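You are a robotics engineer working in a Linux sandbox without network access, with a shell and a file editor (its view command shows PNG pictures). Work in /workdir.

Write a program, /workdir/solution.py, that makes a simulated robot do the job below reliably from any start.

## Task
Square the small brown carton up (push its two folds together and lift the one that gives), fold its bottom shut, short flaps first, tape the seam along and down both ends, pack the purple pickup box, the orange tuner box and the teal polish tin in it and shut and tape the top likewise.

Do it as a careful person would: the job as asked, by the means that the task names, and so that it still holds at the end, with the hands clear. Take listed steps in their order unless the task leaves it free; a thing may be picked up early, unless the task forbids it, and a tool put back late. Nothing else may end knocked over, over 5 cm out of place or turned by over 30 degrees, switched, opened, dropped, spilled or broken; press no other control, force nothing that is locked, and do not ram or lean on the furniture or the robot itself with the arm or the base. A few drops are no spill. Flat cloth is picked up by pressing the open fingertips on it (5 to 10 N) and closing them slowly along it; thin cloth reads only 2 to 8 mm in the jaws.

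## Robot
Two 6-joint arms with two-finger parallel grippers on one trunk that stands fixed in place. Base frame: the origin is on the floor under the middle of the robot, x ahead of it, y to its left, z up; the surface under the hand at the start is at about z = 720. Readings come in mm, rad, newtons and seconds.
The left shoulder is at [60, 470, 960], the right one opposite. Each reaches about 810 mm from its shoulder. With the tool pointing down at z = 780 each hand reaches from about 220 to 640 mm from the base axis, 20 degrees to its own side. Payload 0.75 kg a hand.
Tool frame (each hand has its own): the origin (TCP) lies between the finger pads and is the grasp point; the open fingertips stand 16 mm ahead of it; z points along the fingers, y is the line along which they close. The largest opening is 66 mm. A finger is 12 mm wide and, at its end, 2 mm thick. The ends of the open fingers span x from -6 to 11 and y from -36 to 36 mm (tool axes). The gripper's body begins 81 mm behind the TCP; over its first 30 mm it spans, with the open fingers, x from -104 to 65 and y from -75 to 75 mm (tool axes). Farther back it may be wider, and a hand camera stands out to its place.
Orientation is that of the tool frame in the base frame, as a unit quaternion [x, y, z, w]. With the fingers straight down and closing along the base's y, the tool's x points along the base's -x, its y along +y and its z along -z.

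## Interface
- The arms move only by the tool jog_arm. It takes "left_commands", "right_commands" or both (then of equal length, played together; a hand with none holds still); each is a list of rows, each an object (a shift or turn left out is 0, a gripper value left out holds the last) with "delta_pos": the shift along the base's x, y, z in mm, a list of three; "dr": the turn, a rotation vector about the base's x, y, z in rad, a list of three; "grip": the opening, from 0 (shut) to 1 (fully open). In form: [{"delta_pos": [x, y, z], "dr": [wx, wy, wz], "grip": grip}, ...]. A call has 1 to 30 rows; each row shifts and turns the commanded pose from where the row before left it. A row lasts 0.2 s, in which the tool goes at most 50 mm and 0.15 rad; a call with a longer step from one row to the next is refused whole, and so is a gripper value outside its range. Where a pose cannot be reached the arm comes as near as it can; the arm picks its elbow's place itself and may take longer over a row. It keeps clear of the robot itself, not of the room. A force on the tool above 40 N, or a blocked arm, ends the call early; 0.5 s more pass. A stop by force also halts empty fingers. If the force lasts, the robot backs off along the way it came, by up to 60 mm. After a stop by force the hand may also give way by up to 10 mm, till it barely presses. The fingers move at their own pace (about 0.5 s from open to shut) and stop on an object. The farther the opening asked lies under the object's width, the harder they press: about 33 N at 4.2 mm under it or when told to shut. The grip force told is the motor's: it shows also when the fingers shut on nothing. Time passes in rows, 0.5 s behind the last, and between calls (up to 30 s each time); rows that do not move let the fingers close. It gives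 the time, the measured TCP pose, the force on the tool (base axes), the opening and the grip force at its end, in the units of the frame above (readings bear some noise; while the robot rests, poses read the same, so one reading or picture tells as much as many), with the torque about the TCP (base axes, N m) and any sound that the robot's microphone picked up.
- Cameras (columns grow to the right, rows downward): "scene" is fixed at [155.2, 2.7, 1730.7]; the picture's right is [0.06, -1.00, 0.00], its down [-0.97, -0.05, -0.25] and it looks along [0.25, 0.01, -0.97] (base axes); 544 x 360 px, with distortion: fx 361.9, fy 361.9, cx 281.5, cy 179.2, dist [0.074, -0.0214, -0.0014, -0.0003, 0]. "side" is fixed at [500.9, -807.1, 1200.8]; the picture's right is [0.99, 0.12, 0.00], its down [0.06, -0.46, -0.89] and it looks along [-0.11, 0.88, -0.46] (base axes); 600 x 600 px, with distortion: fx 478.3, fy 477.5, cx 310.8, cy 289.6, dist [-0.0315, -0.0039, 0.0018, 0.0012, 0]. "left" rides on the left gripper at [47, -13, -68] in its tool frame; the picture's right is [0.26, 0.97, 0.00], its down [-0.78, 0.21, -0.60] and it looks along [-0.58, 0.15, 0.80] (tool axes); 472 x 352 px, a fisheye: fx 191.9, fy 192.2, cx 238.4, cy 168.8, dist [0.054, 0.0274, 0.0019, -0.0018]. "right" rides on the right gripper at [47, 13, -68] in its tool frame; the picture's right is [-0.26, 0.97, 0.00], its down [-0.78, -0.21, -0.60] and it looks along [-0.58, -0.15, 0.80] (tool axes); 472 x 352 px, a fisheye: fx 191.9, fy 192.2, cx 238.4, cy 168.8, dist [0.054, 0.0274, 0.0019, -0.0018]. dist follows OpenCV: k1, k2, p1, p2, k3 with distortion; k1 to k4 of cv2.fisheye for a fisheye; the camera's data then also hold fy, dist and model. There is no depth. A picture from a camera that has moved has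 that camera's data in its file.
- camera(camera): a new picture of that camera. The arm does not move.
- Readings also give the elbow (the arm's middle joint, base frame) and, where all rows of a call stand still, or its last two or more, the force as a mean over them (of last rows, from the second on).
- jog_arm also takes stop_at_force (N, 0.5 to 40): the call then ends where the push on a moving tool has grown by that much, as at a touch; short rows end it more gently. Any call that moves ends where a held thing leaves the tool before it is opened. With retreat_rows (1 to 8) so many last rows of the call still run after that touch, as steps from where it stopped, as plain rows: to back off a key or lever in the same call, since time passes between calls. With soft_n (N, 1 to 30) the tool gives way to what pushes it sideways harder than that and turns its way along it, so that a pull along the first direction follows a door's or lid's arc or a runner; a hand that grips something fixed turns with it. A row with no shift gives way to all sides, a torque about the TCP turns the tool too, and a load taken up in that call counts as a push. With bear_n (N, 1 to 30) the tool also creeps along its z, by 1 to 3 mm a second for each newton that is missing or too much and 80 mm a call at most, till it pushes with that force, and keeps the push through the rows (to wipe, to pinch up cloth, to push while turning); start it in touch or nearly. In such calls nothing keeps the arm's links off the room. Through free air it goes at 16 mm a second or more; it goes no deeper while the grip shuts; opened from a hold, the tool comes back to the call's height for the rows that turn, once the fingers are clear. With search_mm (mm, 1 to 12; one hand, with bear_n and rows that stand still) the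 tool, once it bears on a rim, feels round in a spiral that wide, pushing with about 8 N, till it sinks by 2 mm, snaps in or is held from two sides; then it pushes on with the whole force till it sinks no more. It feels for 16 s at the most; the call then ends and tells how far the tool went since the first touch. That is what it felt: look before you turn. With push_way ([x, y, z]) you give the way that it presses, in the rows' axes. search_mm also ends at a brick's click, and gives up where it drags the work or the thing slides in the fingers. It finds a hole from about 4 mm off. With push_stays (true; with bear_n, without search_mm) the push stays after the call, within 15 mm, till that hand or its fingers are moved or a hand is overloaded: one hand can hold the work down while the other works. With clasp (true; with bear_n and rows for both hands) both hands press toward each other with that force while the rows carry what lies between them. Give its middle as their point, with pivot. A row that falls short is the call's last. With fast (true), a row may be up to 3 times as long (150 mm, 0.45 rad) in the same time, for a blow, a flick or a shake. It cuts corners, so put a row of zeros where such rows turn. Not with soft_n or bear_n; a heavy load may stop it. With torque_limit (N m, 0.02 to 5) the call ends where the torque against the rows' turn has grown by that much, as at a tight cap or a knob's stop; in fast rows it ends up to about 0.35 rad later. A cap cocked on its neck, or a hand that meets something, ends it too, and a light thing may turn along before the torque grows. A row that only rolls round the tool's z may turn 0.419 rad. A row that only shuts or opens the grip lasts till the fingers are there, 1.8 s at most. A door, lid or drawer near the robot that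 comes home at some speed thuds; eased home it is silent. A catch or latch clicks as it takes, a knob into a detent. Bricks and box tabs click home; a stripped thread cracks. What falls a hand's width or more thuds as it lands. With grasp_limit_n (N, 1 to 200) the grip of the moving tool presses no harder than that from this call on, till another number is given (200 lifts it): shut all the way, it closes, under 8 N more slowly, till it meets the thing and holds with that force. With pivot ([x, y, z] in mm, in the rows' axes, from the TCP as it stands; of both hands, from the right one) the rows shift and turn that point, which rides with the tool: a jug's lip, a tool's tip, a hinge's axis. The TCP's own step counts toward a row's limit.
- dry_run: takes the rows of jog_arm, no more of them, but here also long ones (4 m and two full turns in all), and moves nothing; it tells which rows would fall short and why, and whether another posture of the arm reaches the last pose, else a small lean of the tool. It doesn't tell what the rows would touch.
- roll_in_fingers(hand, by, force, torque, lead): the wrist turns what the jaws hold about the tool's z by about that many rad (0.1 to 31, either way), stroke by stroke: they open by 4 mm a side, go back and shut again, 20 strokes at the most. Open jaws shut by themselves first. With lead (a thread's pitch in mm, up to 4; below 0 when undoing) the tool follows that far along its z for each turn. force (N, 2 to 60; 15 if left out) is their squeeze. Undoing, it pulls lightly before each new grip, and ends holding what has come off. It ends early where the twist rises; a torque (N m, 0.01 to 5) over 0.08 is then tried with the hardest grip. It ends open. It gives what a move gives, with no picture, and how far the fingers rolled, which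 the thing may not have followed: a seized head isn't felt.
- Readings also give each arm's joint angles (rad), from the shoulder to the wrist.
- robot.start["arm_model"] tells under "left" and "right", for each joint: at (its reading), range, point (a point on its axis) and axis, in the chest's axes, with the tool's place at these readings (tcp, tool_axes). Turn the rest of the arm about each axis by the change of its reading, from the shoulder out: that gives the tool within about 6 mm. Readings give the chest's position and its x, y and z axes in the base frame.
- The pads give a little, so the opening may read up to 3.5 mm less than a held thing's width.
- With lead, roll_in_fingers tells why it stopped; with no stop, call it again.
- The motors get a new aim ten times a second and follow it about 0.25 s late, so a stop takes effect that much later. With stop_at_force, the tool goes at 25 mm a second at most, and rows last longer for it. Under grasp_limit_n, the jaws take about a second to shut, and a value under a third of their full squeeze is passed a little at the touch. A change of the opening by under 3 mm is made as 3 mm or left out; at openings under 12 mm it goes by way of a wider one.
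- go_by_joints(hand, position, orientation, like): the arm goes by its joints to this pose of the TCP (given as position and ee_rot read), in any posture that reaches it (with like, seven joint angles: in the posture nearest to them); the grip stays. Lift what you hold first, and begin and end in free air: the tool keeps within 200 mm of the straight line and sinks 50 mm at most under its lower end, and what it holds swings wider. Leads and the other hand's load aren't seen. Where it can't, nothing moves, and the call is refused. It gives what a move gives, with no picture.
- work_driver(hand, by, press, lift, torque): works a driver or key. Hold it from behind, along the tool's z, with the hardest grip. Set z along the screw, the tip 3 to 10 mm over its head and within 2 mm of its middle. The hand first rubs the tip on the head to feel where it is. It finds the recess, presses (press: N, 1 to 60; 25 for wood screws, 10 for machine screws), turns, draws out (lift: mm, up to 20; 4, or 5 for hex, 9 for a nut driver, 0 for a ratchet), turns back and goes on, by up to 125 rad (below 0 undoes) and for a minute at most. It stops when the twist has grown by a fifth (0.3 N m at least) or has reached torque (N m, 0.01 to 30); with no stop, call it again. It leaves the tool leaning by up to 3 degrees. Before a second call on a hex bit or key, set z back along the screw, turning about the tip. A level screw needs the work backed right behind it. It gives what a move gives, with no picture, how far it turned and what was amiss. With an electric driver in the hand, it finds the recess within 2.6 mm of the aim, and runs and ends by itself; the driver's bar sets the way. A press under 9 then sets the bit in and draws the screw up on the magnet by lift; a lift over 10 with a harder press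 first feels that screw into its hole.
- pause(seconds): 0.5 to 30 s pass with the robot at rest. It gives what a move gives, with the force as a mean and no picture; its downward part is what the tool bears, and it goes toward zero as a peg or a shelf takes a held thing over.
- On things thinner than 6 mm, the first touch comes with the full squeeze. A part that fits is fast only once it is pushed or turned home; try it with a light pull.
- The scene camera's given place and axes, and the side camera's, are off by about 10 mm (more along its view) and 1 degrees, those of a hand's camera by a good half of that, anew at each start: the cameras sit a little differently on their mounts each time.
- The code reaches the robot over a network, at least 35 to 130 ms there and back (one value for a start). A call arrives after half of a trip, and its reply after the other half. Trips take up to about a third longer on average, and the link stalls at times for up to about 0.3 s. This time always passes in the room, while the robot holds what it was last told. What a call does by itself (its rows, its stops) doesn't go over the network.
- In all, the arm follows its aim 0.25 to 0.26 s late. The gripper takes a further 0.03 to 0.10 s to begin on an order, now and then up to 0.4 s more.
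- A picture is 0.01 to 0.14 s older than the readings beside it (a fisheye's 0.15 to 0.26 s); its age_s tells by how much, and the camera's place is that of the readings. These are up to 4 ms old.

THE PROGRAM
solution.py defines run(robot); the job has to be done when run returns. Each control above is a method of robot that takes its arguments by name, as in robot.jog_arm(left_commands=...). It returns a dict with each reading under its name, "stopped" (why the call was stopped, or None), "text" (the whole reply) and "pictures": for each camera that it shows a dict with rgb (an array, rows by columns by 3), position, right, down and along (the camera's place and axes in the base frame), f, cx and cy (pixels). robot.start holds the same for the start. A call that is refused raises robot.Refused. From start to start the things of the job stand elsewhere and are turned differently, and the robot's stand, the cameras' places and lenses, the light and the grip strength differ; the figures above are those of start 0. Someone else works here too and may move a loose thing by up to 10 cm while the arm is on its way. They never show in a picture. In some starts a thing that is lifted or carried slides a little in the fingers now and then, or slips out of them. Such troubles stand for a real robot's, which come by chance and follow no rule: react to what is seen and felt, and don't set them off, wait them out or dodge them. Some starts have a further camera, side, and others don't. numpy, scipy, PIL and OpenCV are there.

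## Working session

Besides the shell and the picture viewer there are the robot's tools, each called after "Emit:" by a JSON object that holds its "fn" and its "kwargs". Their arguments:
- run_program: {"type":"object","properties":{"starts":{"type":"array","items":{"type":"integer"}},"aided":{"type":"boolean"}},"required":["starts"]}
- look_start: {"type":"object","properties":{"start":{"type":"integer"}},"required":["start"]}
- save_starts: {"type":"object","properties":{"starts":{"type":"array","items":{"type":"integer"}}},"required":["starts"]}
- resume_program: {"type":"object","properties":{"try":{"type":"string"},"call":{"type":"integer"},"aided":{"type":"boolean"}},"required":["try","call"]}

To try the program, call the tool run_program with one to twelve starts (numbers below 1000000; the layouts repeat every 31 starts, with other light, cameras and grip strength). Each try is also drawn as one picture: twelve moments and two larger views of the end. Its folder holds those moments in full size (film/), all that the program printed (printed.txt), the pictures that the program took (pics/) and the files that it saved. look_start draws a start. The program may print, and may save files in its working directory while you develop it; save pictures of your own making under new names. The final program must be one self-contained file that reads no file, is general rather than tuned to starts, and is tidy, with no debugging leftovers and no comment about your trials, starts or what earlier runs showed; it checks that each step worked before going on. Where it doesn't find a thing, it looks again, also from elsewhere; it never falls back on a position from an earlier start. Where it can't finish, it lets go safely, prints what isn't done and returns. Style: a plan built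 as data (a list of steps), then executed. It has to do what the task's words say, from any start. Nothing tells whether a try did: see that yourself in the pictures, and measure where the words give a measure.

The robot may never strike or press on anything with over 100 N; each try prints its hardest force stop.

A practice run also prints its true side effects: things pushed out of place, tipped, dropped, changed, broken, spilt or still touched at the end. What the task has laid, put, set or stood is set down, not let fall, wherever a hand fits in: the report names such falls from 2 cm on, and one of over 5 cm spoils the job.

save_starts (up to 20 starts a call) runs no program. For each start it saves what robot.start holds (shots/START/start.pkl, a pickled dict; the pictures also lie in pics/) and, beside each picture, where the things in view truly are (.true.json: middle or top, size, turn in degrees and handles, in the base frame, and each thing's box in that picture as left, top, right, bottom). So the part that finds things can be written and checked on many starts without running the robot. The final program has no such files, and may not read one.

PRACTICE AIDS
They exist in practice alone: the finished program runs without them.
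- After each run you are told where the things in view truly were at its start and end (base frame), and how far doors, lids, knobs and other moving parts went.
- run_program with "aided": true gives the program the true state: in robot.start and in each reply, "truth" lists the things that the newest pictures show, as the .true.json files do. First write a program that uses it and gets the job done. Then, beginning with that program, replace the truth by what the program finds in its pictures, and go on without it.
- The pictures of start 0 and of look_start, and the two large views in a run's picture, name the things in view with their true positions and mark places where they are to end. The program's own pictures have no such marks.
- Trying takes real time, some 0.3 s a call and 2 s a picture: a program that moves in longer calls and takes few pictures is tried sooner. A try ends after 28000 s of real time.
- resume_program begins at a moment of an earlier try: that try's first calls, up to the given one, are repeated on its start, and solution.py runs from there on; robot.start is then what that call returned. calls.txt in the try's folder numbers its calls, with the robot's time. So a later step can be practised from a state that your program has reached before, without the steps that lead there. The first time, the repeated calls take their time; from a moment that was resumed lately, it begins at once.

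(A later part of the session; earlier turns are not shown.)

Emit:
{"fn": "run_program", "kwargs": {"starts": [67,71,73,97,99,100,105,109,112,114,117,120], "aided": true}}

```text
start 67: the program ran to its end; ended at 2012 s after 1164 calls; force stops 0; side effects: none; picture: runs/092_start67/film.png
truly, at the start (base frame, mm): small brown carton middle [304.0, -135.0, 722.0], turned -76.0 degrees; purple pickup box middle [299.0, 251.0, 749.0], turned 19.0 degrees; small brown carton inside top [261.0, -145.0, 793.0], turned -76.0 degrees; orange tuner box middle [326.0, 160.0, 751.0], turned 12.0 degrees; teal polish tin middle [353.0, 69.0, 754.0], turned 16.0 degrees; small brown carton back top flap middle [421.0, -250.0, 731.0], turned to 0.0 degrees (shut 90.0, open 0.0); small brown carton back wall middle [337.0, -271.0, 731.0], turned to 178.0 degrees (shut 90.0, open 0.0); small brown carton front top flap middle [388.0, -115.0, 722.0], turned to 0.0 degrees (shut 90.0, open 0.0); small brown carton left top flap middle [376.0, -81.0, 728.0], turned to 0.0 degrees (shut 90.0, open 0.0); small brown carton left wall middle [296.0, -101.0, 728.0], turned to 2.0 degrees (shut 90.0, open 0.0); small brown carton right wall middle [345.0, -305.0, 724.0], turned to 2.0 degrees (shut 90.0, open 0.0); small brown carton back bottom flap middle [253.0, -291.0, 731.0], turned to 0.0 degrees (shut 90.0, open 0.0); small brown carton front bottom flap middle [220.0, -155.0, 722.0], turned to 0.0 degrees (shut 90.0, open 0.0); small brown carton left bottom flap middle [215.0, -120.0, 728.0], turned to 0.0 degrees (shut 90.0, open 0.0); order board middle [326.0, 160.0, 724.0], turned 16.0 degrees; red tape gun middle [376.0, -459.0, 749.0],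 turned -19.0 degrees
truly, at the end (base frame, mm): small brown carton middle [335.0, -196.0, 772.0], turned 128.0 degrees; red tape gun middle [439.0, -468.0, 749.0], turned -16.0 degrees
truly, parts that move: small brown carton back top flap turns from 90 (shut) to 0 (open) degrees: 0 at the start, -2 to 90.3 on the way, 90.3 at the end; small brown carton back wall turns from 90 (shut) to 0 (open) degrees: 178 at the start, 45 to 178 on the way, 92.8 at the end; small brown carton front top flap turns from 90 (shut) to 0 (open) degrees: 0 at the start, -1.3 to 90.3 on the way, 90.2 at the end; small brown carton left top flap turns from 90 (shut) to 0 (open) degrees: 0 at the start, 0 to 124.8 on the way, 90 at the end; small brown carton left wall turns from 90 (shut) to 0 (open) degrees: 2 at the start, 2 to 135 on the way, 87.2 at the end; small brown carton right wall turns from 90 (shut) to 0 (open) degrees: 2 at the start, 2 to 135 on the way, 87.2 at the end; small brown carton back bottom flap turns from 90 (shut) to 0 (open) degrees: 0 at the start, -0.7 to 90.3 on the way, 90 at the end; small brown carton front bottom flap turns from 90 (shut) to 0 (open) degrees: 0 at the start, 0 to 90.4 on the way, 90 at the end

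start 71: the program ran to its end; ended at 2289 s after 1318 calls; force stops 0; side effects: none; picture: runs/092_start71/film.png
truly, at the start (base frame, mm): small brown carton middle [366.0, -120.0, 722.0], turned -85.0 degrees; purple pickup box middle [492.0, 91.0, 749.0], turned -171.0 degrees; small brown carton inside top [321.0, -124.0, 793.0], turned -85.0 degrees; orange tuner box middle [482.0, 185.0, 751.0], turned -178.0 degrees; teal polish tin middle [473.0, 280.0, 754.0], turned -174.0 degrees; order board middle [482.0, 185.0, 724.0], turned -174.0 degrees; small brown carton left wall middle [363.0, -85.0, 728.0], turned to 2.0 degrees (shut 90.0, open 0.0); small brown carton left bottom flap middle [281.0, -92.0, 728.0], turned to 0.0 degrees (shut 90.0, open 0.0); small brown carton front bottom flap middle [280.0, -127.0, 722.0], turned to 0.0 degrees (shut 90.0, open 0.0); small brown carton left top flap middle [445.0, -78.0, 728.0], turned to 0.0 degrees (shut 90.0, open 0.0); small brown carton front top flap middle [452.0, -113.0, 722.0], turned to 0.0 degrees (shut 90.0, open 0.0); small brown carton back wall middle [377.0, -259.0, 731.0], turned to 178.0 degrees (shut 90.0, open 0.0); small brown carton back bottom flap middle [291.0, -266.0, 731.0], turned to 0.0 degrees (shut 90.0, open 0.0); small brown carton back top flap middle [463.0, -252.0, 731.0], turned to 0.0 degrees (shut 90.0, open 0.0)
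truly, at the end (base frame, mm): small brown carton middle [339.0, -193.0, 772.0], turned 128.0 degrees; red tape gun middle [359.0, -467.0, 749.0], turned 15.0 degrees
truly, parts that move: small brown carton left wall turns from 90 (shut) to 0 (open) degrees: 2 at the start, 2 to 135 on the way, 87.3 at the end; small brown carton left bottom flap turns from 90 (shut) to 0 (open) degrees: 0 at the start, -4.7 to 124.2 on the way, 89.7 at the end; small brown carton front bottom flap turns from 90 (shut) to 0 (open) degrees: 0 at the start, 0 to 90.4 on the way, 90 at the end; small brown carton left top flap turns from 90 (shut) to 0 (open) degrees: 0 at the start, -0.4 to 124.5 on the way, 90 at the end; small brown carton front top flap turns from 90 (shut) to 0 (open) degrees: 0 at the start, -2.7 to 90.3 on the way, 90.2 at the end; small brown carton back wall turns from 90 (shut) to 0 (open) degrees: 178 at the start, 45 to 178 on the way, 92.7 at the end; small brown carton back bottom flap turns from 90 (shut) to 0 (open) degrees: 0 at the start, -1.6 to 90.3 on the way, 90 at the end; small brown carton back top flap turns from 90 (shut) to 0 (open) degrees: 0 at the start, -2.6 to 90.3 on the way, 90.3 at the end

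start 73: the program ran to its end; ended at 1585 s after 900 calls; force stops 0; side effects: none; picture: runs/092_start73/film.png
truly, at the start (base frame, mm): small brown carton middle [376.0, -41.0, 722.0], turned -98.0 degrees; purple pickup box middle [335.0, 240.0, 749.0], turned 86.0 degrees; small brown carton inside top [332.0, -35.0, 793.0], turned -98.0 degrees; orange tuner box middle [430.0, 228.0, 751.0], turned 79.0 degrees; teal polish tin middle [524.0, 216.0, 754.0], turned 83.0 degrees; small brown carton front bottom flap middle [290.0, -30.0, 722.0], turned to 0.0 degrees (shut 90.0, open 0.0); small brown carton left bottom flap middle [299.0, 5.0, 728.0], turned to 0.0 degrees (shut 90.0, open 0.0); small brown carton back bottom flap middle [271.0, -168.0, 731.0], turned to 0.0 degrees (shut 90.0, open 0.0); small brown carton left wall middle [381.0, -6.0, 728.0], turned to 2.0 degrees (shut 90.0, open 0.0); small brown carton back wall middle [357.0, -180.0, 731.0], turned to 178.0 degrees (shut 90.0, open 0.0); small brown carton left top flap middle [462.0, -18.0, 728.0], turned to 0.0 degrees (shut 90.0, open 0.0); small brown carton front top flap middle [461.0, -53.0, 722.0], turned to 0.0 degrees (shut 90.0, open 0.0); small brown carton back top flap middle [443.0, -192.0, 731.0], turned to 0.0 degrees (shut 90.0, open 0.0); order board middle [430.0, 228.0, 724.0], turned 83.0 degrees; red tape gun middle [381.0, -454.0, 749.0], turned 21.0 degrees
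truly, at the end (base frame, mm): small brown carton middle [335.0, -195.0, 772.0], turned 127.0 degrees; red tape gun middle [392.0, -438.0, 749.0], turned 20.0 degrees
truly, parts that move: small brown carton front bottom flap turns from 90 (shut) to 0 (open) degrees: 0 at the start, 0 to 90.4 on the way, 90 at the end; small brown carton left bottom flap turns from 90 (shut) to 0 (open) degrees: 0 at the start, -5 to 124.6 on the way, 89.7 at the end; small brown carton back bottom flap turns from 90 (shut) to 0 (open) degrees: 0 at the start, -0.8 to 90.3 on the way, 90 at the end; small brown carton left wall turns from 90 (shut) to 0 (open) degrees: 2 at the start, 2 to 135 on the way, 87.3 at the end; small brown carton back wall turns from 90 (shut) to 0 (open) degrees: 178 at the start, 45 to 178 on the way, 92.7 at the end; small brown carton left top flap turns from 90 (shut) to 0 (open) degrees: 0 at the start, 0 to 124.9 on the way, 90 at the end; small brown carton front top flap turns from 90 (shut) to 0 (open) degrees: 0 at the start, -2 to 90.3 on the way, 90.2 at the end; small brown carton back top flap turns from 90 (shut) to 0 (open) degrees: 0 at the start, -1.1 to 90.3 on the way, 90.3 at the end

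start 97: the program ran to its end; ended at 1725 s after 924 calls; force stops 0; side effects: none; picture: runs/092_start97/film.png
truly, at the start (base frame, mm): small brown carton middle [426.0, 6.0, 722.0], turned -77.0 degrees; purple pickup box middle [571.0, 234.0, 749.0], turned -83.0 degrees; small brown carton inside top [383.0, -4.0, 793.0], turned -77.0 degrees; orange tuner box middle [476.0, 228.0, 751.0], turned -90.0 degrees; teal polish tin middle [381.0, 221.0, 754.0], turned -86.0 degrees; small brown carton back bottom flap middle [373.0, -150.0, 731.0], turned to 0.0 degrees (shut 90.0, open 0.0); small brown carton right bottom flap middle [385.0, -183.0, 724.0], turned to -0.0 degrees (shut 90.0, open 0.0); small brown carton front bottom flap middle [342.0, -14.0, 722.0], turned to 0.0 degrees (shut 90.0, open 0.0); small brown carton back wall middle [457.0, -131.0, 731.0], turned to 178.0 degrees (shut 90.0, open 0.0); small brown carton left bottom flap middle [338.0, 21.0, 728.0], turned to 0.0 degrees (shut 90.0, open 0.0); small brown carton right wall middle [465.0, -165.0, 724.0], turned to 2.0 degrees (shut 90.0, open 0.0); small brown carton left wall middle [418.0, 40.0, 728.0], turned to 2.0 degrees (shut 90.0, open 0.0); small brown carton back top flap middle [542.0, -111.0, 731.0], turned to 0.0 degrees (shut 90.0, open 0.0); small brown carton right top flap middle [546.0, -147.0, 724.0], turned to -0.0 degrees (shut 90.0, open 0.0); small brown carton front top flap middle [510.0, 25.0, 722.0], turned to 0.0 degrees (shut 90.0, open 0.0); small brown carton left top flap middle [499.0, 58.0, 728.0], turned to 0.0 degrees (shut 90.0, open 0.0)
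truly, at the end (base frame, mm): small brown carton middle [337.0, -192.0, 772.0], turned 129.0 degrees; red tape gun middle [443.0, -349.0, 749.0], turned -4.0 degrees
truly, parts that move: small brown carton back bottom flap turns from 90 (shut) to 0 (open) degrees: 0 at the start, -0.6 to 90.3 on the way, 90 at the end; small brown carton right bottom flap turns from 90 (shut) to 0 (open) degrees: -0 at the start, -5.1 to 121.5 on the way, 89.7 at the end; small brown carton front bottom flap turns from 90 (shut) to 0 (open) degrees: 0 at the start, 0 to 90.4 on the way, 90 at the end; small brown carton back wall turns from 90 (shut) to 0 (open) degrees: 178 at the start, 45 to 178 on the way, 92.7 at the end; small brown carton left bottom flap turns from 90 (shut) to 0 (open) degrees: 0 at the start, -4.7 to 124.5 on the way, 89.7 at the end; small brown carton right wall turns from 90 (shut) to 0 (open) degrees: 2 at the start, 2 to 135 on the way, 87.3 at the end; small brown carton left wall turns from 90 (shut) to 0 (open) degrees: 2 at the start, 2 to 135 on the way, 87.3 at the end; small brown carton back top flap turns from 90 (shut) to 0 (open) degrees: 0 at the start, -3 to 90.3 on the way, 90.3 at the end

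start 99: the program ran to its end; ended at 2172 s after 1193 calls; force stops 0; side effects: none; picture: runs/092_start99/film.png
truly, at the start (base frame, mm): small brown carton middle [307.0, -4.0, 722.0], turned -53.0 degrees; purple pickup box middle [401.0, 432.0, 749.0], turned 6.0 degrees; small brown carton inside top [271.0, -31.0, 793.0], turned -53.0 degrees; orange tuner box middle [406.0, 337.0, 751.0], turned -1.0 degrees; teal polish tin middle [411.0, 242.0, 754.0], turned 3.0 degrees; small brown carton left wall middle [285.0, 24.0, 728.0], turned to 2.0 degrees (shut 90.0, open 0.0); small brown carton left bottom flap middle [220.0, -26.0, 728.0], turned to 0.0 degrees (shut 90.0, open 0.0); small brown carton front bottom flap middle [238.0, -56.0, 722.0], turned to 0.0 degrees (shut 90.0, open 0.0); small brown carton left top flap middle [351.0, 74.0, 728.0], turned to 0.0 degrees (shut 90.0, open 0.0); small brown carton front top flap middle [375.0, 48.0, 722.0], turned to 0.0 degrees (shut 90.0, open 0.0); small brown carton back wall middle [391.0, -115.0, 731.0], turned to 178.0 degrees (shut 90.0, open 0.0); small brown carton back bottom flap middle [322.0, -168.0, 731.0], turned to 0.0 degrees (shut 90.0, open 0.0); order board middle [406.0, 337.0, 724.0], turned 3.0 degrees; small brown carton right wall middle [412.0, -144.0, 724.0], turned to 2.0 degrees (shut 90.0, open 0.0); small brown carton right bottom flap middle [347.0, -193.0, 724.0], turned to -0.0 degrees (shut 90.0, open 0.0); small brown carton back top flap middle [460.0, -63.0, 731.0], turned to 0.0 degrees (shut 90.0, open 0.0)
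truly, at the end (base frame, mm): small brown carton middle [337.0, -199.0, 772.0], turned 128.0 degrees; small brown carton inside top [393.0, -154.0, 728.0], turned 128.0 degrees; red tape gun middle [394.0, -391.0, 749.0], turned -15.0 degrees; order board middle [406.0, 337.0, 724.0], turned 3.0 degrees
truly, parts that move: small brown carton left wall turns from 90 (shut) to 0 (open) degrees: 2 at the start, 2 to 135 on the way, 87.3 at the end; small brown carton left bottom flap turns from 90 (shut) to 0 (open) degrees: 0 at the start, -3.6 to 124.3 on the way, 89.7 at the end; small brown carton front bottom flap turns from 90 (shut) to 0 (open) degrees: 0 at the start, 0 to 90.3 on the way, 90 at the end; small brown carton left top flap turns from 90 (shut) to 0 (open) degrees: 0 at the start, -0.1 to 123.5 on the way, 89.9 at the end; small brown carton front top flap turns from 90 (shut) to 0 (open) degrees: 0 at the start, -1.1 to 90.3 on the way, 90.1 at the end; small brown carton back wall turns from 90 (shut) to 0 (open) degrees: 178 at the start, 45 to 178 on the way, 92.7 at the end; small brown carton back bottom flap turns from 90 (shut) to 0 (open) degrees: 0 at the start, -0.3 to 90.3 on the way, 90 at the end; small brown carton right wall turns from 90 (shut) to 0 (open) degrees: 2 at the start, 2 to 135 on the way, 87.3 at the end

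start 100: the program ran to its end; ended at 2198 s after 1257 calls; force stops 0; side effects: none; picture: runs/092_start100/film.png
truly, at the start (base frame, mm): small brown carton middle [420.0, -43.0, 722.0], turned -68.0 degrees; purple pickup box middle [468.0, 285.0, 749.0], turned 61.0 degrees; small brown carton inside top [378.0, -60.0, 793.0], turned -68.0 degrees; orange tuner box middle [549.0, 235.0, 751.0], turned 54.0 degrees; teal polish tin middle [629.0, 185.0, 754.0], turned 58.0 degrees; order board middle [549.0, 235.0, 724.0], turned 58.0 degrees; small brown carton front bottom flap middle [340.0, -75.0, 722.0], turned to 0.0 degrees (shut 90.0, open 0.0); small brown carton left bottom flap middle [330.0, -41.0, 728.0], turned to 0.0 degrees (shut 90.0, open 0.0); small brown carton back bottom flap middle [392.0, -205.0, 731.0], turned to 0.0 degrees (shut 90.0, open 0.0); small brown carton left wall middle [406.0, -10.0, 728.0], turned to 2.0 degrees (shut 90.0, open 0.0); small brown carton back wall middle [472.0, -173.0, 731.0], turned to 178.0 degrees (shut 90.0, open 0.0); small brown carton right bottom flap middle [409.0, -236.0, 724.0], turned to -0.0 degrees (shut 90.0, open 0.0); small brown carton right wall middle [485.0, -205.0, 724.0], turned to 2.0 degrees (shut 90.0, open 0.0); small brown carton left top flap middle [483.0, 21.0, 728.0], turned to 0.0 degrees (shut 90.0, open 0.0); small brown carton front top flap middle [500.0, -10.0, 722.0], turned to 0.0 degrees (shut 90.0, open 0.0); small brown carton back top flap middle [552.0, -140.0, 731.0], turned to 0.0 degrees (shut 90.0, open 0.0)
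truly, at the end (base frame, mm): small brown carton middle [335.0, -196.0, 772.0], turned 128.0 degrees; red tape gun middle [407.0, -407.0, 749.0], turned -11.0 degrees
truly, parts that move: small brown carton front bottom flap turns from 90 (shut) to 0 (open) degrees: 0 at the start, 0 to 90.3 on the way, 90 at the end; small brown carton left bottom flap turns from 90 (shut) to 0 (open) degrees: 0 at the start, -4.6 to 124.4 on the way, 89.7 at the end; small brown carton back bottom flap turns from 90 (shut) to 0 (open) degrees: 0 at the start, -1.9 to 90.3 on the way, 90 at the end; small brown carton left wall turns from 90 (shut) to 0 (open) degrees: 2 at the start, 2 to 135 on the way, 87.3 at the end; small brown carton back wall turns from 90 (shut) to 0 (open) degrees: 178 at the start, 45 to 178 on the way, 92.7 at the end; small brown carton right bottom flap turns from 90 (shut) to 0 (open) degrees: -0 at the start, -5 to 121.8 on the way, 89.7 at the end; small brown carton right wall turns from 90 (shut) to 0 (open) degrees: 2 at the start, 2 to 135 on the way, 87.3 at the end; small brown carton left top flap turns from 90 (shut) to 0 (open) degrees: 0 at the start, 0 to 124.9 on the way, 90 at the end

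start 105: the program ran to its end; ended at 2083 s after 1107 calls; force stops 0; side effects: none; picture: runs/092_start105/film.png
truly, at the start (base frame, mm): small brown carton middle [362.0, -113.0, 722.0], turned -62.0 degrees; purple pickup box middle [330.0, 100.0, 749.0], turned -169.0 degrees; small brown carton inside top [322.0, -134.0, 793.0], turned -62.0 degrees; orange tuner box middle [316.0, 194.0, 751.0], turned -176.0 degrees; teal polish tin middle [302.0, 288.0, 754.0], turned -172.0 degrees; small brown carton back wall middle [427.0, -237.0, 731.0], turned to 178.0 degrees (shut 90.0, open 0.0); small brown carton back bottom flap middle [351.0, -277.0, 731.0], turned to 0.0 degrees (shut 90.0, open 0.0); small brown carton right wall middle [444.0, -268.0, 724.0], turned to 2.0 degrees (shut 90.0, open 0.0); small brown carton back top flap middle [503.0, -196.0, 731.0], turned to 0.0 degrees (shut 90.0, open 0.0); small brown carton right bottom flap middle [371.0, -306.0, 724.0], turned to -0.0 degrees (shut 90.0, open 0.0); small brown carton right top flap middle [516.0, -229.0, 724.0], turned to -0.0 degrees (shut 90.0, open 0.0); small brown carton front bottom flap middle [285.0, -153.0, 722.0], turned to 0.0 degrees (shut 90.0, open 0.0); small brown carton left wall middle [345.0, -82.0, 728.0], turned to 2.0 degrees (shut 90.0, open 0.0); small brown carton left bottom flap middle [272.0, -121.0, 728.0], turned to 0.0 degrees (shut 90.0, open 0.0); small brown carton front top flap middle [438.0, -73.0, 722.0], turned to 0.0 degrees (shut 90.0, open 0.0); small brown carton left top flap middle [418.0, -44.0, 728.0], turned to 0.0 degrees (shut 90.0, open 0.0)
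truly, at the end (base frame, mm): small brown carton middle [338.0, -188.0, 772.0], turned 128.0 degrees; red tape gun middle [360.0, -472.0, 749.0], turned -26.0 degrees
truly, parts that move: small brown carton back wall turns from 90 (shut) to 0 (open) degrees: 178 at the start, 45 to 178 on the way, 90.8 at the end; small brown carton back bottom flap turns from 90 (shut) to 0 (open) degrees: 0 at the start, -1.2 to 90.3 on the way, 90 at the end; small brown carton right wall turns from 90 (shut) to 0 (open) degrees: 2 at the start, 2 to 135 on the way, 89.2 at the end; small brown carton back top flap turns from 90 (shut) to 0 (open) degrees: 0 at the start, -0.6 to 90.3 on the way, 90.3 at the end; small brown carton right bottom flap turns from 90 (shut) to 0 (open) degrees: -0 at the start, -4.8 to 120.9 on the way, 89.7 at the end; small brown carton right top flap turns from 90 (shut) to 0 (open) degrees: -0 at the start, -0 to 112.6 on the way, 90 at the end; small brown carton front bottom flap turns from 90 (shut) to 0 (open) degrees: 0 at the start, 0 to 90.4 on the way, 90 at the end; small brown carton left wall turns from 90 (shut) to 0 (open) degrees: 2 at the start, 2 to 135 on the way, 89.2 at the end

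start 109: the program ran to its end; ended at 1116 s after 591 calls; force stops 0; side effects: none; picture: runs/092_start109/film.png
truly, at the start (base frame, mm): small brown carton middle [460.0, -22.0, 722.0], turned -107.0 degrees; purple pickup box middle [445.0, 209.0, 749.0], turned 95.0 degrees; small brown carton inside top [417.0, -9.0, 793.0], turned -107.0 degrees; orange tuner box middle [540.0, 212.0, 751.0], turned 88.0 degrees; teal polish tin middle [635.0, 216.0, 754.0], turned 92.0 degrees; small brown carton back bottom flap middle [336.0, -130.0, 731.0], turned to 0.0 degrees (shut 90.0, open 0.0); small brown carton right bottom flap middle [330.0, -165.0, 724.0], turned to -0.0 degrees (shut 90.0, open 0.0); small brown carton front bottom flap middle [377.0, 3.0, 722.0], turned to 0.0 degrees (shut 90.0, open 0.0); small brown carton left bottom flap middle [391.0, 36.0, 728.0], turned to 0.0 degrees (shut 90.0, open 0.0); small brown carton back wall middle [419.0, -156.0, 731.0], turned to 178.0 degrees (shut 90.0, open 0.0); small brown carton left wall middle [470.0, 12.0, 728.0], turned to 2.0 degrees (shut 90.0, open 0.0); order board middle [540.0, 212.0, 724.0], turned 92.0 degrees; small brown carton back top flap middle [501.0, -181.0, 731.0], turned to 0.0 degrees (shut 90.0, open 0.0); small brown carton front top flap middle [542.0, -47.0, 722.0], turned to 0.0 degrees (shut 90.0, open 0.0); small brown carton left top flap middle [549.0, -13.0, 728.0], turned to 0.0 degrees (shut 90.0, open 0.0); red tape gun middle [394.0, -403.0, 749.0], turned 11.0 degrees
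truly, at the end (base frame, mm): small brown carton middle [479.0, -20.0, 722.0], turned 144.0 degrees; purple pickup box middle [445.0, 209.0, 749.0], turned 95.0 degrees; small brown carton inside top [505.0, 16.0, 793.0], turned 144.0 degrees; orange tuner box middle [540.0, 212.0, 751.0], turned 88.0 degrees; teal polish tin middle [635.0, 216.0, 754.0], turned 92.0 degrees; red tape gun middle [388.0, -379.0, 749.0], turned 32.0 degrees
truly, parts that move: small brown carton back bottom flap turns from 90 (shut) to 0 (open) degrees: 0 at the start, -1.7 to 90.3 on the way, 90.2 at the end; small brown carton right bottom flap turns from 90 (shut) to 0 (open) degrees: -0 at the start, -5.1 to 114.5 on the way, 90 at the end; small brown carton front bottom flap turns from 90 (shut) to 0 (open) degrees: 0 at the start, 0 to 90.4 on the way, 90.3 at the end; small brown carton left bottom flap turns from 90 (shut) to 0 (open) degrees: 0 at the start, -4.4 to 124.3 on the way, 90 at the end; small brown carton back wall turns from 90 (shut) to 0 (open) degrees: 178 at the start, 45 to 178 on the way, 92.3 at the end; small brown carton left wall turns from 90 (shut) to 0 (open) degrees: 2 at the start, 2 to 135 on the way, 87.7 at the end; small brown carton back top flap turns from 90 (shut) to 0 (open) degrees: 0 at the start, -0.7 to 6.4 on the way, 0.9 at the end; small brown carton front top flap turns from 90 (shut) to 0 (open) degrees: 0 at the start, -4.9 to 2.7 on the way, 1.1 at the end

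start 112: the program ran to its end; ended at 1663 s after 910 calls; force stops 1, the hardest at 40 N; side effects: none; picture: runs/092_start112/film.png
truly, at the start (base frame, mm): small brown carton middle [410.0, -25.0, 722.0], turned -90.0 degrees; purple pickup box middle [392.0, 341.0, 749.0], turned 32.0 degrees; small brown carton inside top [365.0, -25.0, 793.0], turned -90.0 degrees; orange tuner box middle [437.0, 258.0, 751.0], turned 25.0 degrees; teal polish tin middle [483.0, 174.0, 754.0], turned 29.0 degrees; small brown carton back bottom flap middle [324.0, -165.0, 731.0], turned to 0.0 degrees (shut 90.0, open 0.0); order board middle [437.0, 258.0, 724.0], turned 29.0 degrees; small brown carton back wall middle [410.0, -165.0, 731.0], turned to 178.0 degrees (shut 90.0, open 0.0); small brown carton front bottom flap middle [324.0, -25.0, 722.0], turned to 0.0 degrees (shut 90.0, open 0.0); small brown carton left bottom flap middle [328.0, 10.0, 728.0], turned to 0.0 degrees (shut 90.0, open 0.0); small brown carton left wall middle [410.0, 10.0, 728.0], turned to 2.0 degrees (shut 90.0, open 0.0); small brown carton back top flap middle [496.0, -165.0, 731.0], turned to 0.0 degrees (shut 90.0, open 0.0); small brown carton front top flap middle [496.0, -25.0, 722.0], turned to 0.0 degrees (shut 90.0, open 0.0); small brown carton left top flap middle [492.0, 10.0, 728.0], turned to 0.0 degrees (shut 90.0, open 0.0); red tape gun middle [400.0, -400.0, 749.0], turned 0.0 degrees; carton leaflet middle [740.0, -80.0, 853.0], turned -90.0 degrees
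truly, at the end (base frame, mm): small brown carton middle [332.0, -190.0, 772.0], turned 128.0 degrees; red tape gun middle [410.0, -404.0, 749.0], turned -8.0 degrees
truly, parts that move: small brown carton back bottom flap turns from 90 (shut) to 0 (open) degrees: 0 at the start, -1.2 to 90.3 on the way, 90 at the end; small brown carton back wall turns from 90 (shut) to 0 (open) degrees: 178 at the start, 45 to 178 on the way, 91.4 at the end; small brown carton front bottom flap turns from 90 (shut) to 0 (open) degrees: 0 at the start, 0 to 90.3 on the way, 90 at the end; small brown carton left bottom flap turns from 90 (shut) to 0 (open) degrees: 0 at the start, -4.6 to 124.2 on the way, 89.7 at the end; small brown carton left wall turns from 90 (shut) to 0 (open) degrees: 2 at the start, 2 to 135 on the way, 88.6 at the end; small brown carton back top flap turns from 90 (shut) to 0 (open) degrees: 0 at the start, -0.8 to 90.3 on the way, 90.3 at the end; small brown carton front top flap turns from 90 (shut) to 0 (open) degrees: 0 at the start, -2.4 to 90.3 on the way, 90.3 at the end; small brown carton left top flap turns from 90 (shut) to 0 (open) degrees: 0 at the start, 0 to 124.6 on the way, 90 at the end

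start 114: the program ran to its end; ended at 1562 s after 859 calls; force stops 0; side effects: none; picture: runs/092_start114/film.png
truly, at the start (base frame, mm): small brown carton middle [484.0, -162.0, 722.0], turned -87.0 degrees; purple pickup box middle [401.0, 253.0, 749.0], turned 5.0 degrees; small brown carton inside top [440.0, -164.0, 793.0], turned -87.0 degrees; orange tuner box middle [404.0, 158.0, 751.0], turned -2.0 degrees; teal polish tin middle [406.0, 63.0, 754.0], turned 2.0 degrees; order board middle [404.0, 158.0, 724.0], turned 2.0 degrees; small brown carton left bottom flap middle [400.0, -131.0, 728.0], turned to 0.0 degrees (shut 90.0, open 0.0); small brown carton front bottom flap middle [398.0, -166.0, 722.0], turned to 0.0 degrees (shut 90.0, open 0.0); small brown carton back bottom flap middle [405.0, -306.0, 731.0], turned to 0.0 degrees (shut 90.0, open 0.0); small brown carton left wall middle [482.0, -126.0, 728.0], turned to 2.0 degrees (shut 90.0, open 0.0); small brown carton back wall middle [491.0, -301.0, 731.0], turned to 178.0 degrees (shut 90.0, open 0.0); small brown carton left top flap middle [565.0, -122.0, 728.0], turned to 0.0 degrees (shut 90.0, open 0.0); small brown carton front top flap middle [570.0, -157.0, 722.0], turned to 0.0 degrees (shut 90.0, open 0.0); small brown carton back top flap middle [578.0, -297.0, 731.0], turned to 0.0 degrees (shut 90.0, open 0.0); red tape gun middle [505.0, -500.0, 749.0], turned -16.0 degrees
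truly, at the end (base frame, mm): small brown carton middle [334.0, -193.0, 772.0], turned 126.0 degrees; red tape gun middle [509.0, -514.0, 749.0], turned -27.0 degrees
truly, parts that move: small brown carton left bottom flap turns from 90 (shut) to 0 (open) degrees: 0 at the start, -4.4 to 124.6 on the way, 89.7 at the end; small brown carton front bottom flap turns from 90 (shut) to 0 (open) degrees: 0 at the start, 0 to 90.3 on the way, 90 at the end; small brown carton back bottom flap turns from 90 (shut) to 0 (open) degrees: 0 at the start, -1 to 90.3 on the way, 90 at the end; small brown carton left wall turns from 90 (shut) to 0 (open) degrees: 2 at the start, 2 to 135 on the way, 89.8 at the end; small brown carton back wall turns from 90 (shut) to 0 (open) degrees: 178 at the start, 45 to 178 on the way, 90.2 at the end; small brown carton left top flap turns from 90 (shut) to 0 (open) degrees: 0 at the start, 0 to 124.5 on the way, 90 at the end; small brown carton front top flap turns from 90 (shut) to 0 (open) degrees: 0 at the start, -1.4 to 90.3 on the way, 90.3 at the end; small brown carton back top flap turns from 90 (shut) to 0 (open) degrees: 0 at the start, -2.8 to 90.3 on the way, 90.3 at the end

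start 117: the program ran to its end; ended at 1617 s after 874 calls; force stops 0; side effects: none; picture: runs/092_start117/film.png
truly, at the start (base frame, mm): small brown carton middle [387.0, -121.0, 722.0], turned -78.0 degrees; purple pickup box middle [378.0, 148.0, 749.0], turned 77.0 degrees; small brown carton inside top [344.0, -130.0, 793.0], turned -78.0 degrees; orange tuner box middle [469.0, 123.0, 751.0], turned 70.0 degrees; teal polish tin middle [560.0, 97.0, 754.0], turned 74.0 degrees; small brown carton back wall middle [417.0, -257.0, 731.0], turned to 178.0 degrees (shut 90.0, open 0.0); small brown carton back top flap middle [501.0, -239.0, 731.0], turned to 0.0 degrees (shut 90.0, open 0.0); small brown carton right wall middle [425.0, -292.0, 724.0], turned to 2.0 degrees (shut 90.0, open 0.0); order board middle [469.0, 123.0, 724.0], turned 74.0 degrees; small brown carton back bottom flap middle [333.0, -276.0, 731.0], turned to 0.0 degrees (shut 90.0, open 0.0); small brown carton right top flap middle [505.0, -274.0, 724.0], turned to -0.0 degrees (shut 90.0, open 0.0); small brown carton right bottom flap middle [344.0, -309.0, 724.0], turned to -0.0 degrees (shut 90.0, open 0.0); small brown carton left wall middle [380.0, -86.0, 728.0], turned to 2.0 degrees (shut 90.0, open 0.0); small brown carton front top flap middle [472.0, -102.0, 722.0], turned to 0.0 degrees (shut 90.0, open 0.0); small brown carton front bottom flap middle [303.0, -139.0, 722.0], turned to 0.0 degrees (shut 90.0, open 0.0); small brown carton left top flap middle [460.0, -69.0, 728.0], turned to 0.0 degrees (shut 90.0, open 0.0)
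truly, at the end (base frame, mm): small brown carton middle [364.0, -158.0, 772.0], turned 126.0 degrees; small brown carton inside top [422.0, -116.0, 728.0], turned 126.0 degrees; red tape gun middle [396.0, -488.0, 749.0], turned -19.0 degrees
truly, parts that move: small brown carton back wall turns from 90 (shut) to 0 (open) degrees: 178 at the start, 45 to 178 on the way, 90.8 at the end; small brown carton back top flap turns from 90 (shut) to 0 (open) degrees: 0 at the start, -1.7 to 90.4 on the way, 90.3 at the end; small brown carton right wall turns from 90 (shut) to 0 (open) degrees: 2 at the start, 2 to 135 on the way, 89.2 at the end; small brown carton back bottom flap turns from 90 (shut) to 0 (open) degrees: 0 at the start, -0.7 to 90.3 on the way, 90 at the end; small brown carton right top flap turns from 90 (shut) to 0 (open) degrees: -0 at the start, -2.3 to 113.8 on the way, 90 at the end; small brown carton right bottom flap turns from 90 (shut) to 0 (open) degrees: -0 at the start, -5 to 121.8 on the way, 89.7 at the end; small brown carton left wall turns from 90 (shut) to 0 (open) degrees: 2 at the start, 2 to 135 on the way, 89.2 at the end; small brown carton front top flap turns from 90 (shut) to 0 (open) degrees: 0 at the start, -2.6 to 90.3 on the way, 90.2 at the end

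start 120: the program ran to its end; ended at 1289 s after 712 calls; force stops 0; side effects: none; picture: runs/092_start120/film.png
truly, at the start (base frame, mm): small brown carton middle [401.0, -125.0, 722.0], turned -102.0 degrees; purple pickup box middle [515.0, 130.0, 749.0], turned 154.0 degrees; small brown carton inside top [357.0, -116.0, 793.0], turned -102.0 degrees; orange tuner box middle [561.0, 213.0, 751.0], turned 147.0 degrees; teal polish tin middle [607.0, 296.0, 754.0], turned 151.0 degrees; small brown carton back wall middle [373.0, -262.0, 731.0], turned to 178.0 degrees (shut 90.0, open 0.0); small brown carton back top flap middle [458.0, -279.0, 731.0], turned to 0.0 degrees (shut 90.0, open 0.0); small brown carton right wall middle [366.0, -297.0, 724.0], turned to 2.0 degrees (shut 90.0, open 0.0); small brown carton front top flap middle [486.0, -142.0, 722.0], turned to 0.0 degrees (shut 90.0, open 0.0); small brown carton right top flap middle [447.0, -313.0, 724.0], turned to -0.0 degrees (shut 90.0, open 0.0); small brown carton left wall middle [408.0, -91.0, 728.0], turned to 2.0 degrees (shut 90.0, open 0.0); small brown carton back bottom flap middle [288.0, -245.0, 731.0], turned to 0.0 degrees (shut 90.0, open 0.0); small brown carton left top flap middle [489.0, -107.0, 728.0], turned to 0.0 degrees (shut 90.0, open 0.0); small brown carton right bottom flap middle [285.0, -280.0, 724.0], turned to -0.0 degrees (shut 90.0, open 0.0); small brown carton front bottom flap middle [316.0, -108.0, 722.0], turned to 0.0 degrees (shut 90.0, open 0.0); small brown carton left bottom flap middle [327.0, -74.0, 728.0], turned to 0.0 degrees (shut 90.0, open 0.0)
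truly, at the end (base frame, mm): small brown carton middle [472.0, -79.0, 722.0], turned 130.0 degrees; purple pickup box middle [515.0, 130.0, 749.0], turned 154.0 degrees; orange tuner box middle [561.0, 213.0, 751.0], turned 147.0 degrees; teal polish tin middle [607.0, 296.0, 754.0], turned 151.0 degrees; red tape gun middle [463.0, -500.0, 749.0], turned 21.0 degrees
truly, parts that move: small brown carton back wall turns from 90 (shut) to 0 (open) degrees: 178 at the start, 45 to 178 on the way, 92.6 at the end; small brown carton back top flap turns from 90 (shut) to 0 (open) degrees: 0 at the start, -1.7 to 5.6 on the way, 1.4 at the end; small brown carton right wall turns from 90 (shut) to 0 (open) degrees: 2 at the start, 2 to 135 on the way, 87.4 at the end; small brown carton front top flap turns from 90 (shut) to 0 (open) degrees: 0 at the start, -4 to 3.9 on the way, 1.1 at the end; small brown carton right top flap turns from 90 (shut) to 0 (open) degrees: -0 at the start, -0.1 to 0.2 on the way, 0.1 at the end; small brown carton left wall turns from 90 (shut) to 0 (open) degrees: 2 at the start, 2 to 135 on the way, 87.4 at the end; small brown carton back bottom flap turns from 90 (shut) to 0 (open) degrees: 0 at the start, -0.7 to 90.3 on the way, 90.1 at the end; small brown carton left top flap turns from 90 (shut) to 0 (open) degrees: 0 at the start, 0 to 0 on the way, 0 at the end
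```

```bash
cd /workdir; cat tools/first.sh; M=6 W=200 tools/first.sh 092
```

```text
#!/bin/bash
# for each start of the newest run (or run $1): the last step reached and the first troubles
cd /workdir; N=${1:-$(ls runs | tail -1 | cut -d_ -f1)}
for R in runs/${N}_*; do echo "# $R: $(grep -E '^[0-9]+ == ' $R/log.txt | tail -1 | cut -c1-90)"; grep -E -m${M:-4} -B${B:-0} "TROUBLE|REFUSED|thud|Traceback|^[0-9]+ (letting|[a-z ]+: )" $R/log.txt | grep -v "^--" | cut -c1-${W:-200}; done
# runs/092_start100: 1257 == end t2197 cpu236 [(841, 'purple pickup box'), (841, 'orange tuner box'), (841, 'te
115 stand it on end: the carton has moved
115 TROUBLE [('stand_up', 1675), ('check', 1393)] 
135 stand it on end: the carton has moved
135 TROUBLE [('stand_up', 1675), ('check', 1393)] 
155 stand it on end: the carton has moved
155 TROUBLE [('stand_up', 1675), ('check', 1393)] 
# runs/092_start105: 1107 == end t2083 cpu172 [(588, 'purple pickup box'), (871, 'teal polish tin'), (885, 'pur
739 pack the tin: the carton does not slide into place
739 TROUBLE [('pack', 2505), ('bring', 1734)] [(588, 'purple pickup box')]
# runs/092_start109: 277 == 5 tape the bottom t534
429 tape the bottom: the tape does not hold the seam and both ends
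429 TROUBLE [('tape', 2270)] 
561 tape the bottom: the carton is not where or as it should be
561 TROUBLE [('tape', 2268), ('see', 1386)] 
570 tape the bottom: the carton is not where or as it should be
570 TROUBLE [('find_carton', 2694), ('see', 1386)] 
# runs/092_start112: 910 == end t1662 cpu156 [(535, 'purple pickup box'), (687, 'purple pickup box'), (687, 'or
376 tape the bottom: stopped in row 22 (right hand): the force on the tool passed its limit at 40 N (the readings are from after the stop); the commanded pose is now the measured one
376 TROUBLE [('tape', 2266), ('put_gun_back', 2058), ('move', 362), ('send', 357)] 
# runs/092_start114: 859 == end t1561 cpu140 [(515, 'purple pickup box'), (636, 'purple pickup box'), (636, 'or
# runs/092_start117: 874 == end t1617 cpu156 [(508, 'purple pickup box'), (653, 'purple pickup box'), (653, 'or
# runs/092_start120: 254 == 5 tape the bottom t471
329 tape the bottom: the roller does not come to rest on the flaps
329 TROUBLE [('tape', 2263), ('tape_first_half', 2196), ('lay', 2179), ('land_on_top', 2162)] 
412 tape the bottom: the roller does not come to rest on the flaps
412 TROUBLE [('tape', 2263), ('tape_first_half', 2196), ('lay', 2179), ('land_on_top', 2162)] 
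547 tape the bottom: the roller does not come to rest on the end
547 TROUBLE [('tape', 2264), ('tape_second_half', 2207), ('lay', 2179), ('land_on_second_end', 2173)] 
# runs/092_start67: 1164 == end t2012 cpu228 [(566, 'purple pickup box'), (657, 'orange tuner box'), (803, 'te
416 tape the bottom: stopped in row 7 (right hand): the held thing left the tool; the commanded pose is now the measured one
416 TROUBLE [('tape', 2266), ('put_gun_back', 2062), ('move', 362), ('send', 357)] 
592 pack the orange box: stopped in row 5 (left hand): the held thing left the tool; the commanded pose is now the measured one
592 TROUBLE [('pack', 2507), ('pass_on', 2463), ('move', 362), ('send', 357)] [(566, 'purple pickup box')]
660 pack the orange box: the orange box has moved
660 TROUBLE [('pack', 2512), ('pick', 2405), ('check', 1393)] [(566, 'purple pickup box'), (657, 'orange tuner box')]
# runs/092_start71: 1318 == end t2288 cpu204 [(913, 'purple pickup box'), (986, 'orange tuner box'), (1065, 'p
283 tape the bottom: stopped in row 16 (right hand): the held thing left the tool; the commanded pose is now the measured one
283 TROUBLE [('tape', 2262), ('take_gun', 2045), ('settle', 376), ('move', 362)] 
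428 tape the bottom: the tape does not hold the seam and both ends
428 TROUBLE [('tape', 2270)] 
559 tape the bottom: the tape does not take hold
559 TROUBLE [('tape', 2264), ('tape_second_half', 2207), ('lay', 2185)] 
# runs/092_start73: 900 == end t1585 cpu139 [(653, 'purple pickup box'), (653, 'orange tuner box'), (653, 'tea
861 tape the top: the tape does not take hold
861 TROUBLE [('tape', 2264), ('tape_second_half', 2207), ('lay', 2185)] [(653, 'purple pickup box'), (653, 'orange tuner box'), (653, 'teal polish tin'), (757, 'purple pickup box')]
# runs/092_start97: 924 == end t1725 cpu163 [(540, 'purple pickup box'), (687, 'purple pickup box'), (687, 'or
# runs/092_start99: 1193 == end t2171 cpu194 [(525, 'purple pickup box'), (674, 'purple pickup box'), (674, 'o
937 tape the top: the tape does not hold the seam and both ends
937 TROUBLE [('tape', 2270)] [(525, 'purple pickup box'), (674, 'purple pickup box'), (674, 'orange tuner box'), (674, 'teal polish tin')]
1068 tape the top: the tape does not hold the seam and both ends
1068 TROUBLE [('tape', 2270)] [(525, 'purple pickup box'), (674, 'purple pickup box'), (674, 'orange tuner box'), (674, 'teal polish tin')]
```

```bash
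cd /workdir; cat tools/tape2.py; python3 tools/tape2.py 092
```

```text
"""one line per taping pass: true lateral offsets and heights at key stages"""
import re, sys, glob
for d in sorted(glob.glob('/workdir/runs/%s_start*' % sys.argv[1])):
    L = open(d + '/log.txt').read().split('\n'); out = None
    for l in L:
        if ' grasped ' in l and 'R[' in l:
            if out: print(*out)
            out = [d[-7:].split('t')[-1] + '@' + l.split()[0]]
        if out is None: continue
        m = re.search(r'roller err \[(\S+) (\S+) (\S+)\]', l)
        if m: out.append('<%s,%s>' % (m[1], m[3]))
        m = re.match(r'\d+ \((-?\d+) (-?\d+)[^)]*\) R\[(\S+) (\S+) (\S+)\].* e\[(\S+) (\S+) (\S+)\] f\[(\S+) (\S+) (\S+)\]', l)
        if m:
            a, h = int(m[1]), int(m[2])
            if a == -120 and '8 0' in l: out.append('w' + m[4])
            elif h == 11 and '0 5 2)' in l: out.append('L%s(%s,%s)' % (m[4], m[3], m[8]))
            elif h == 11 and a in (-12, 40, 88, 108) and '0 0 5' not in l: out.append('t' + m[4])
            elif a == 120 and h < 0 and ' -8 ' in l: out.append('e%s' % m[4] + ('' if abs(int(m[3]) - 120) < 4 else '!' + m[3]))
        if 'snap' in l: out.append('S')
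        if 'stripe' in l: v = [int(x) for x in re.findall(r'-?\d+', l.split('[')[1])]; out.append('%s%d' % (l.split()[2][0], sum(x > 15 for x in v)))
        if 'TROUBLE' in l: out.append('TROUBLE ' + re.findall(r"'(\w+)'", l.split(')]')[0])[-1]); print(*out); out = None
        if '== ' in l and out: print(*out); out = None
    if out: print(*out)
100@344 <0,1> w0 w5 <1,0> t-5 t-5 t-5 t-1 t-2 <4,1> e-10 e-8 e-6 S s12 l12 r12
100@998 <-2,2> w18 w21 w23 w30 w43 w48 TROUBLE lay
100@1132 <-3,4> w7 S w12 <-1,-7> t-16 t-16 t-16 t-23 t-17 <497,-864> e-23 e-37 S e-37!124 e-13 e-14 e-20 e4 e2 S e-4!124 S s12 l12 r12
105@304 <1,2> w6 w5 <-2,4> t-3 t-5 t0 t-3 t-2 <1,-3> e-9 e-7 e-5 S s12 l12 r12
105@1008 <-1,6> w4 S w4 <-5,-1> t-9 t-9 t-12 t-11 t-11 <512,-811> e-15 e-19 S e-27 s12 l12 r12
109@311 <-1,0> w21 w27 w5 w11 <-5,-2> t-12 t-12 t-14 t-20 S t-17 <10,-19> e-17 e-17 e-15 e-28 e-27 e-25 e-2 e0 e1 S s10 TROUBLE tape
109@468 <-1,-3> w0 w-1 w2 <-2,-2> t-3 t-2 t-4 t-2 t-5 <615,-872> e-8 e-8 e-11 e-11 e-6 S TROUBLE see
112@302 <0,1> w3 w6 <-5,8> t4 t5 t10 t5 t1 <694,-1086> e-3 e-1 e0 e0 S e-2!125 TROUBLE send
112@811 <0,-4> w2 S w7 <-4,4> t8 t8 t12 t12 t11 <570,-777> e4 e5 S e7 S s12 l12 r12
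114@296 <-3,0> w1 w2 <-1,1> t0 t0 t3 t-1 t-1 <3,7> e-4 e-4 e-1 S s12 l12 r12
114@760 <-5,-4> w-1 S w2 <-1,3> t-1 t-1 t1 t0 t1 <4,-1> e-4 e-2 S e-3 S s12 l12 r12
117@297 <0,-3> w4 w8 <0,-5> t-4 t-6 t-1 t3 t1 <3,1> e-4 e-4 e-2 S s12 l12 r12
117@776 <0,-1> w4 S w7 <-1,-1> t-3 t-2 t1 t7 t4 <3,0> e6 e1 S e2 e0 S s12 l12 r12
120@284 <-5,0> w-1 w-2 <0,-7> TROUBLE land_on_top
120@370 <-4,-2> w15 w17 <-1,-3> TROUBLE land_on_top
120@469 <-4,-2> w14 w16 <0,-6> t-16 t-19 t-20 S t-38 t-34 <17,-13> e-31 e-29 e-28 TROUBLE land_on_second_end
120@603 <-6,0> w8 w8 <-2,-5> t-13 t-13 t-12 t-18 t-18 <20,-12> e-14 e-20 e-22 S TROUBLE land_on_second_end
67@319 <-5,3> w-7 w-7 <-5,-1> t-7 t-11 t-14 t-21 S t-24 <1,9> e-30!125 e-29!124 e-29!125 e-25 e-23 e-22 e6 e8 e8 S TROUBLE send
67@940 <-4,4> w-7 S w-1 <-5,0> t-11 t-11 t-14 t-22 t-18 <9,-16> e-8 e-20 e-23 S e-21!124 e-8 e-17 e-16 S e-18 s10 TROUBLE tape
67@1064 <-3,1> w-5 S w-2 <-5,2> t-5 t-6 t-9 t-9 t-8 <447,-618> e-10 e-8 S e-7!124 S e-8!129 s12 l12 r12
71@282 TROUBLE move
71@328 <1,-3> w21 w24 w9 w13 <-9,6> t2 t3 t-10 t-16 t-15 <445,-878> S e-8 e-8 e-12 e-13 e-14 S s10 TROUBLE tape
71@467 <-2,0> w1 w8 <-6,2> t-16 t-15 t-27 S t-71 t-68 <150,-429> e-74!128 e-77!130 e-81!129 e-65!127 e-73!129 e-74!129 e-41!125 e-45!127 e-46!126 TROUBLE lay
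71@616 <-2,0> w13 w18 w3 w9 <-7,4> t-7 t-8 t-10 t-13 t-16 <477,-782> e-8 e-12 e-10 e-11 S s12 l12 r12
71@1189 <0,-3> w18 w24 w2 w4 S w11 <-10,3> t-7 t-9 t-11 t-30 t-23 <330,-820> e-33 e-42 S e-42 e-23 e-24 e-27 e-41 e-42 e3 e-2 S e-10!124 s12 l12 r12
73@278 <0,-1> w8 w12 <-2,0> t-5 t-7 t-8 t-5 t-8 <2,7> e-11 e-11 e-10 S s12 l12 r12
73@779 <0,-2> w4 S w7 <-4,-2> t-8 t-11 t-13 t-16 t-19 <8,-26> e-28 e-39 e-38 S e-47 e-47 e-49 e-31 e-27 e-30 TROUBLE lay
97@298 <-1,-1> w-4 w-3 <-3,7> t-4 t-5 t-5 t-5 t-6 <726,-1065> e-8 e-9 e-7 e-4 S s12 l12 r12
97@821 <-1,-1> w-1 S w-1 <-3,9> t4 t6 t2 t5 t3 <410,-490> e7 e8 S e9!124 S s12 l12 r12
99@300 <-2,4> w10 w13 <0,-5> t-12 t-16 t-9 t-12 t-4 <4,-2> e-6 e-6 e-4 S s12 l12 r12
99@827 <-2,0> w6 S w9 <-2,-6> t-12 t-14 t-16 S t-25 t-20 <5,-17> e-21 e-28 e-41 e-39 e-28 e-36 e-39 e0 e-2 S e-7 S s7 TROUBLE tape
99@961 <-2,-2> w8 S w10 <-2,-6> t-15 t-15 t-11 t-26 S t-23 <5,-16> e-31 e-40 e-42 e-25 e-29 e-38 e-41 e2 e-3 S e-8 S e-8!125 s9 TROUBLE tape
99@1092 <-2,-2> w5 S w7 <-2,-8> t-13 t-12 t-8 t-6 t0 <4,-3> e-5 e-4 S e-6 S e-7 e-5!125 s12 l12 r12
```

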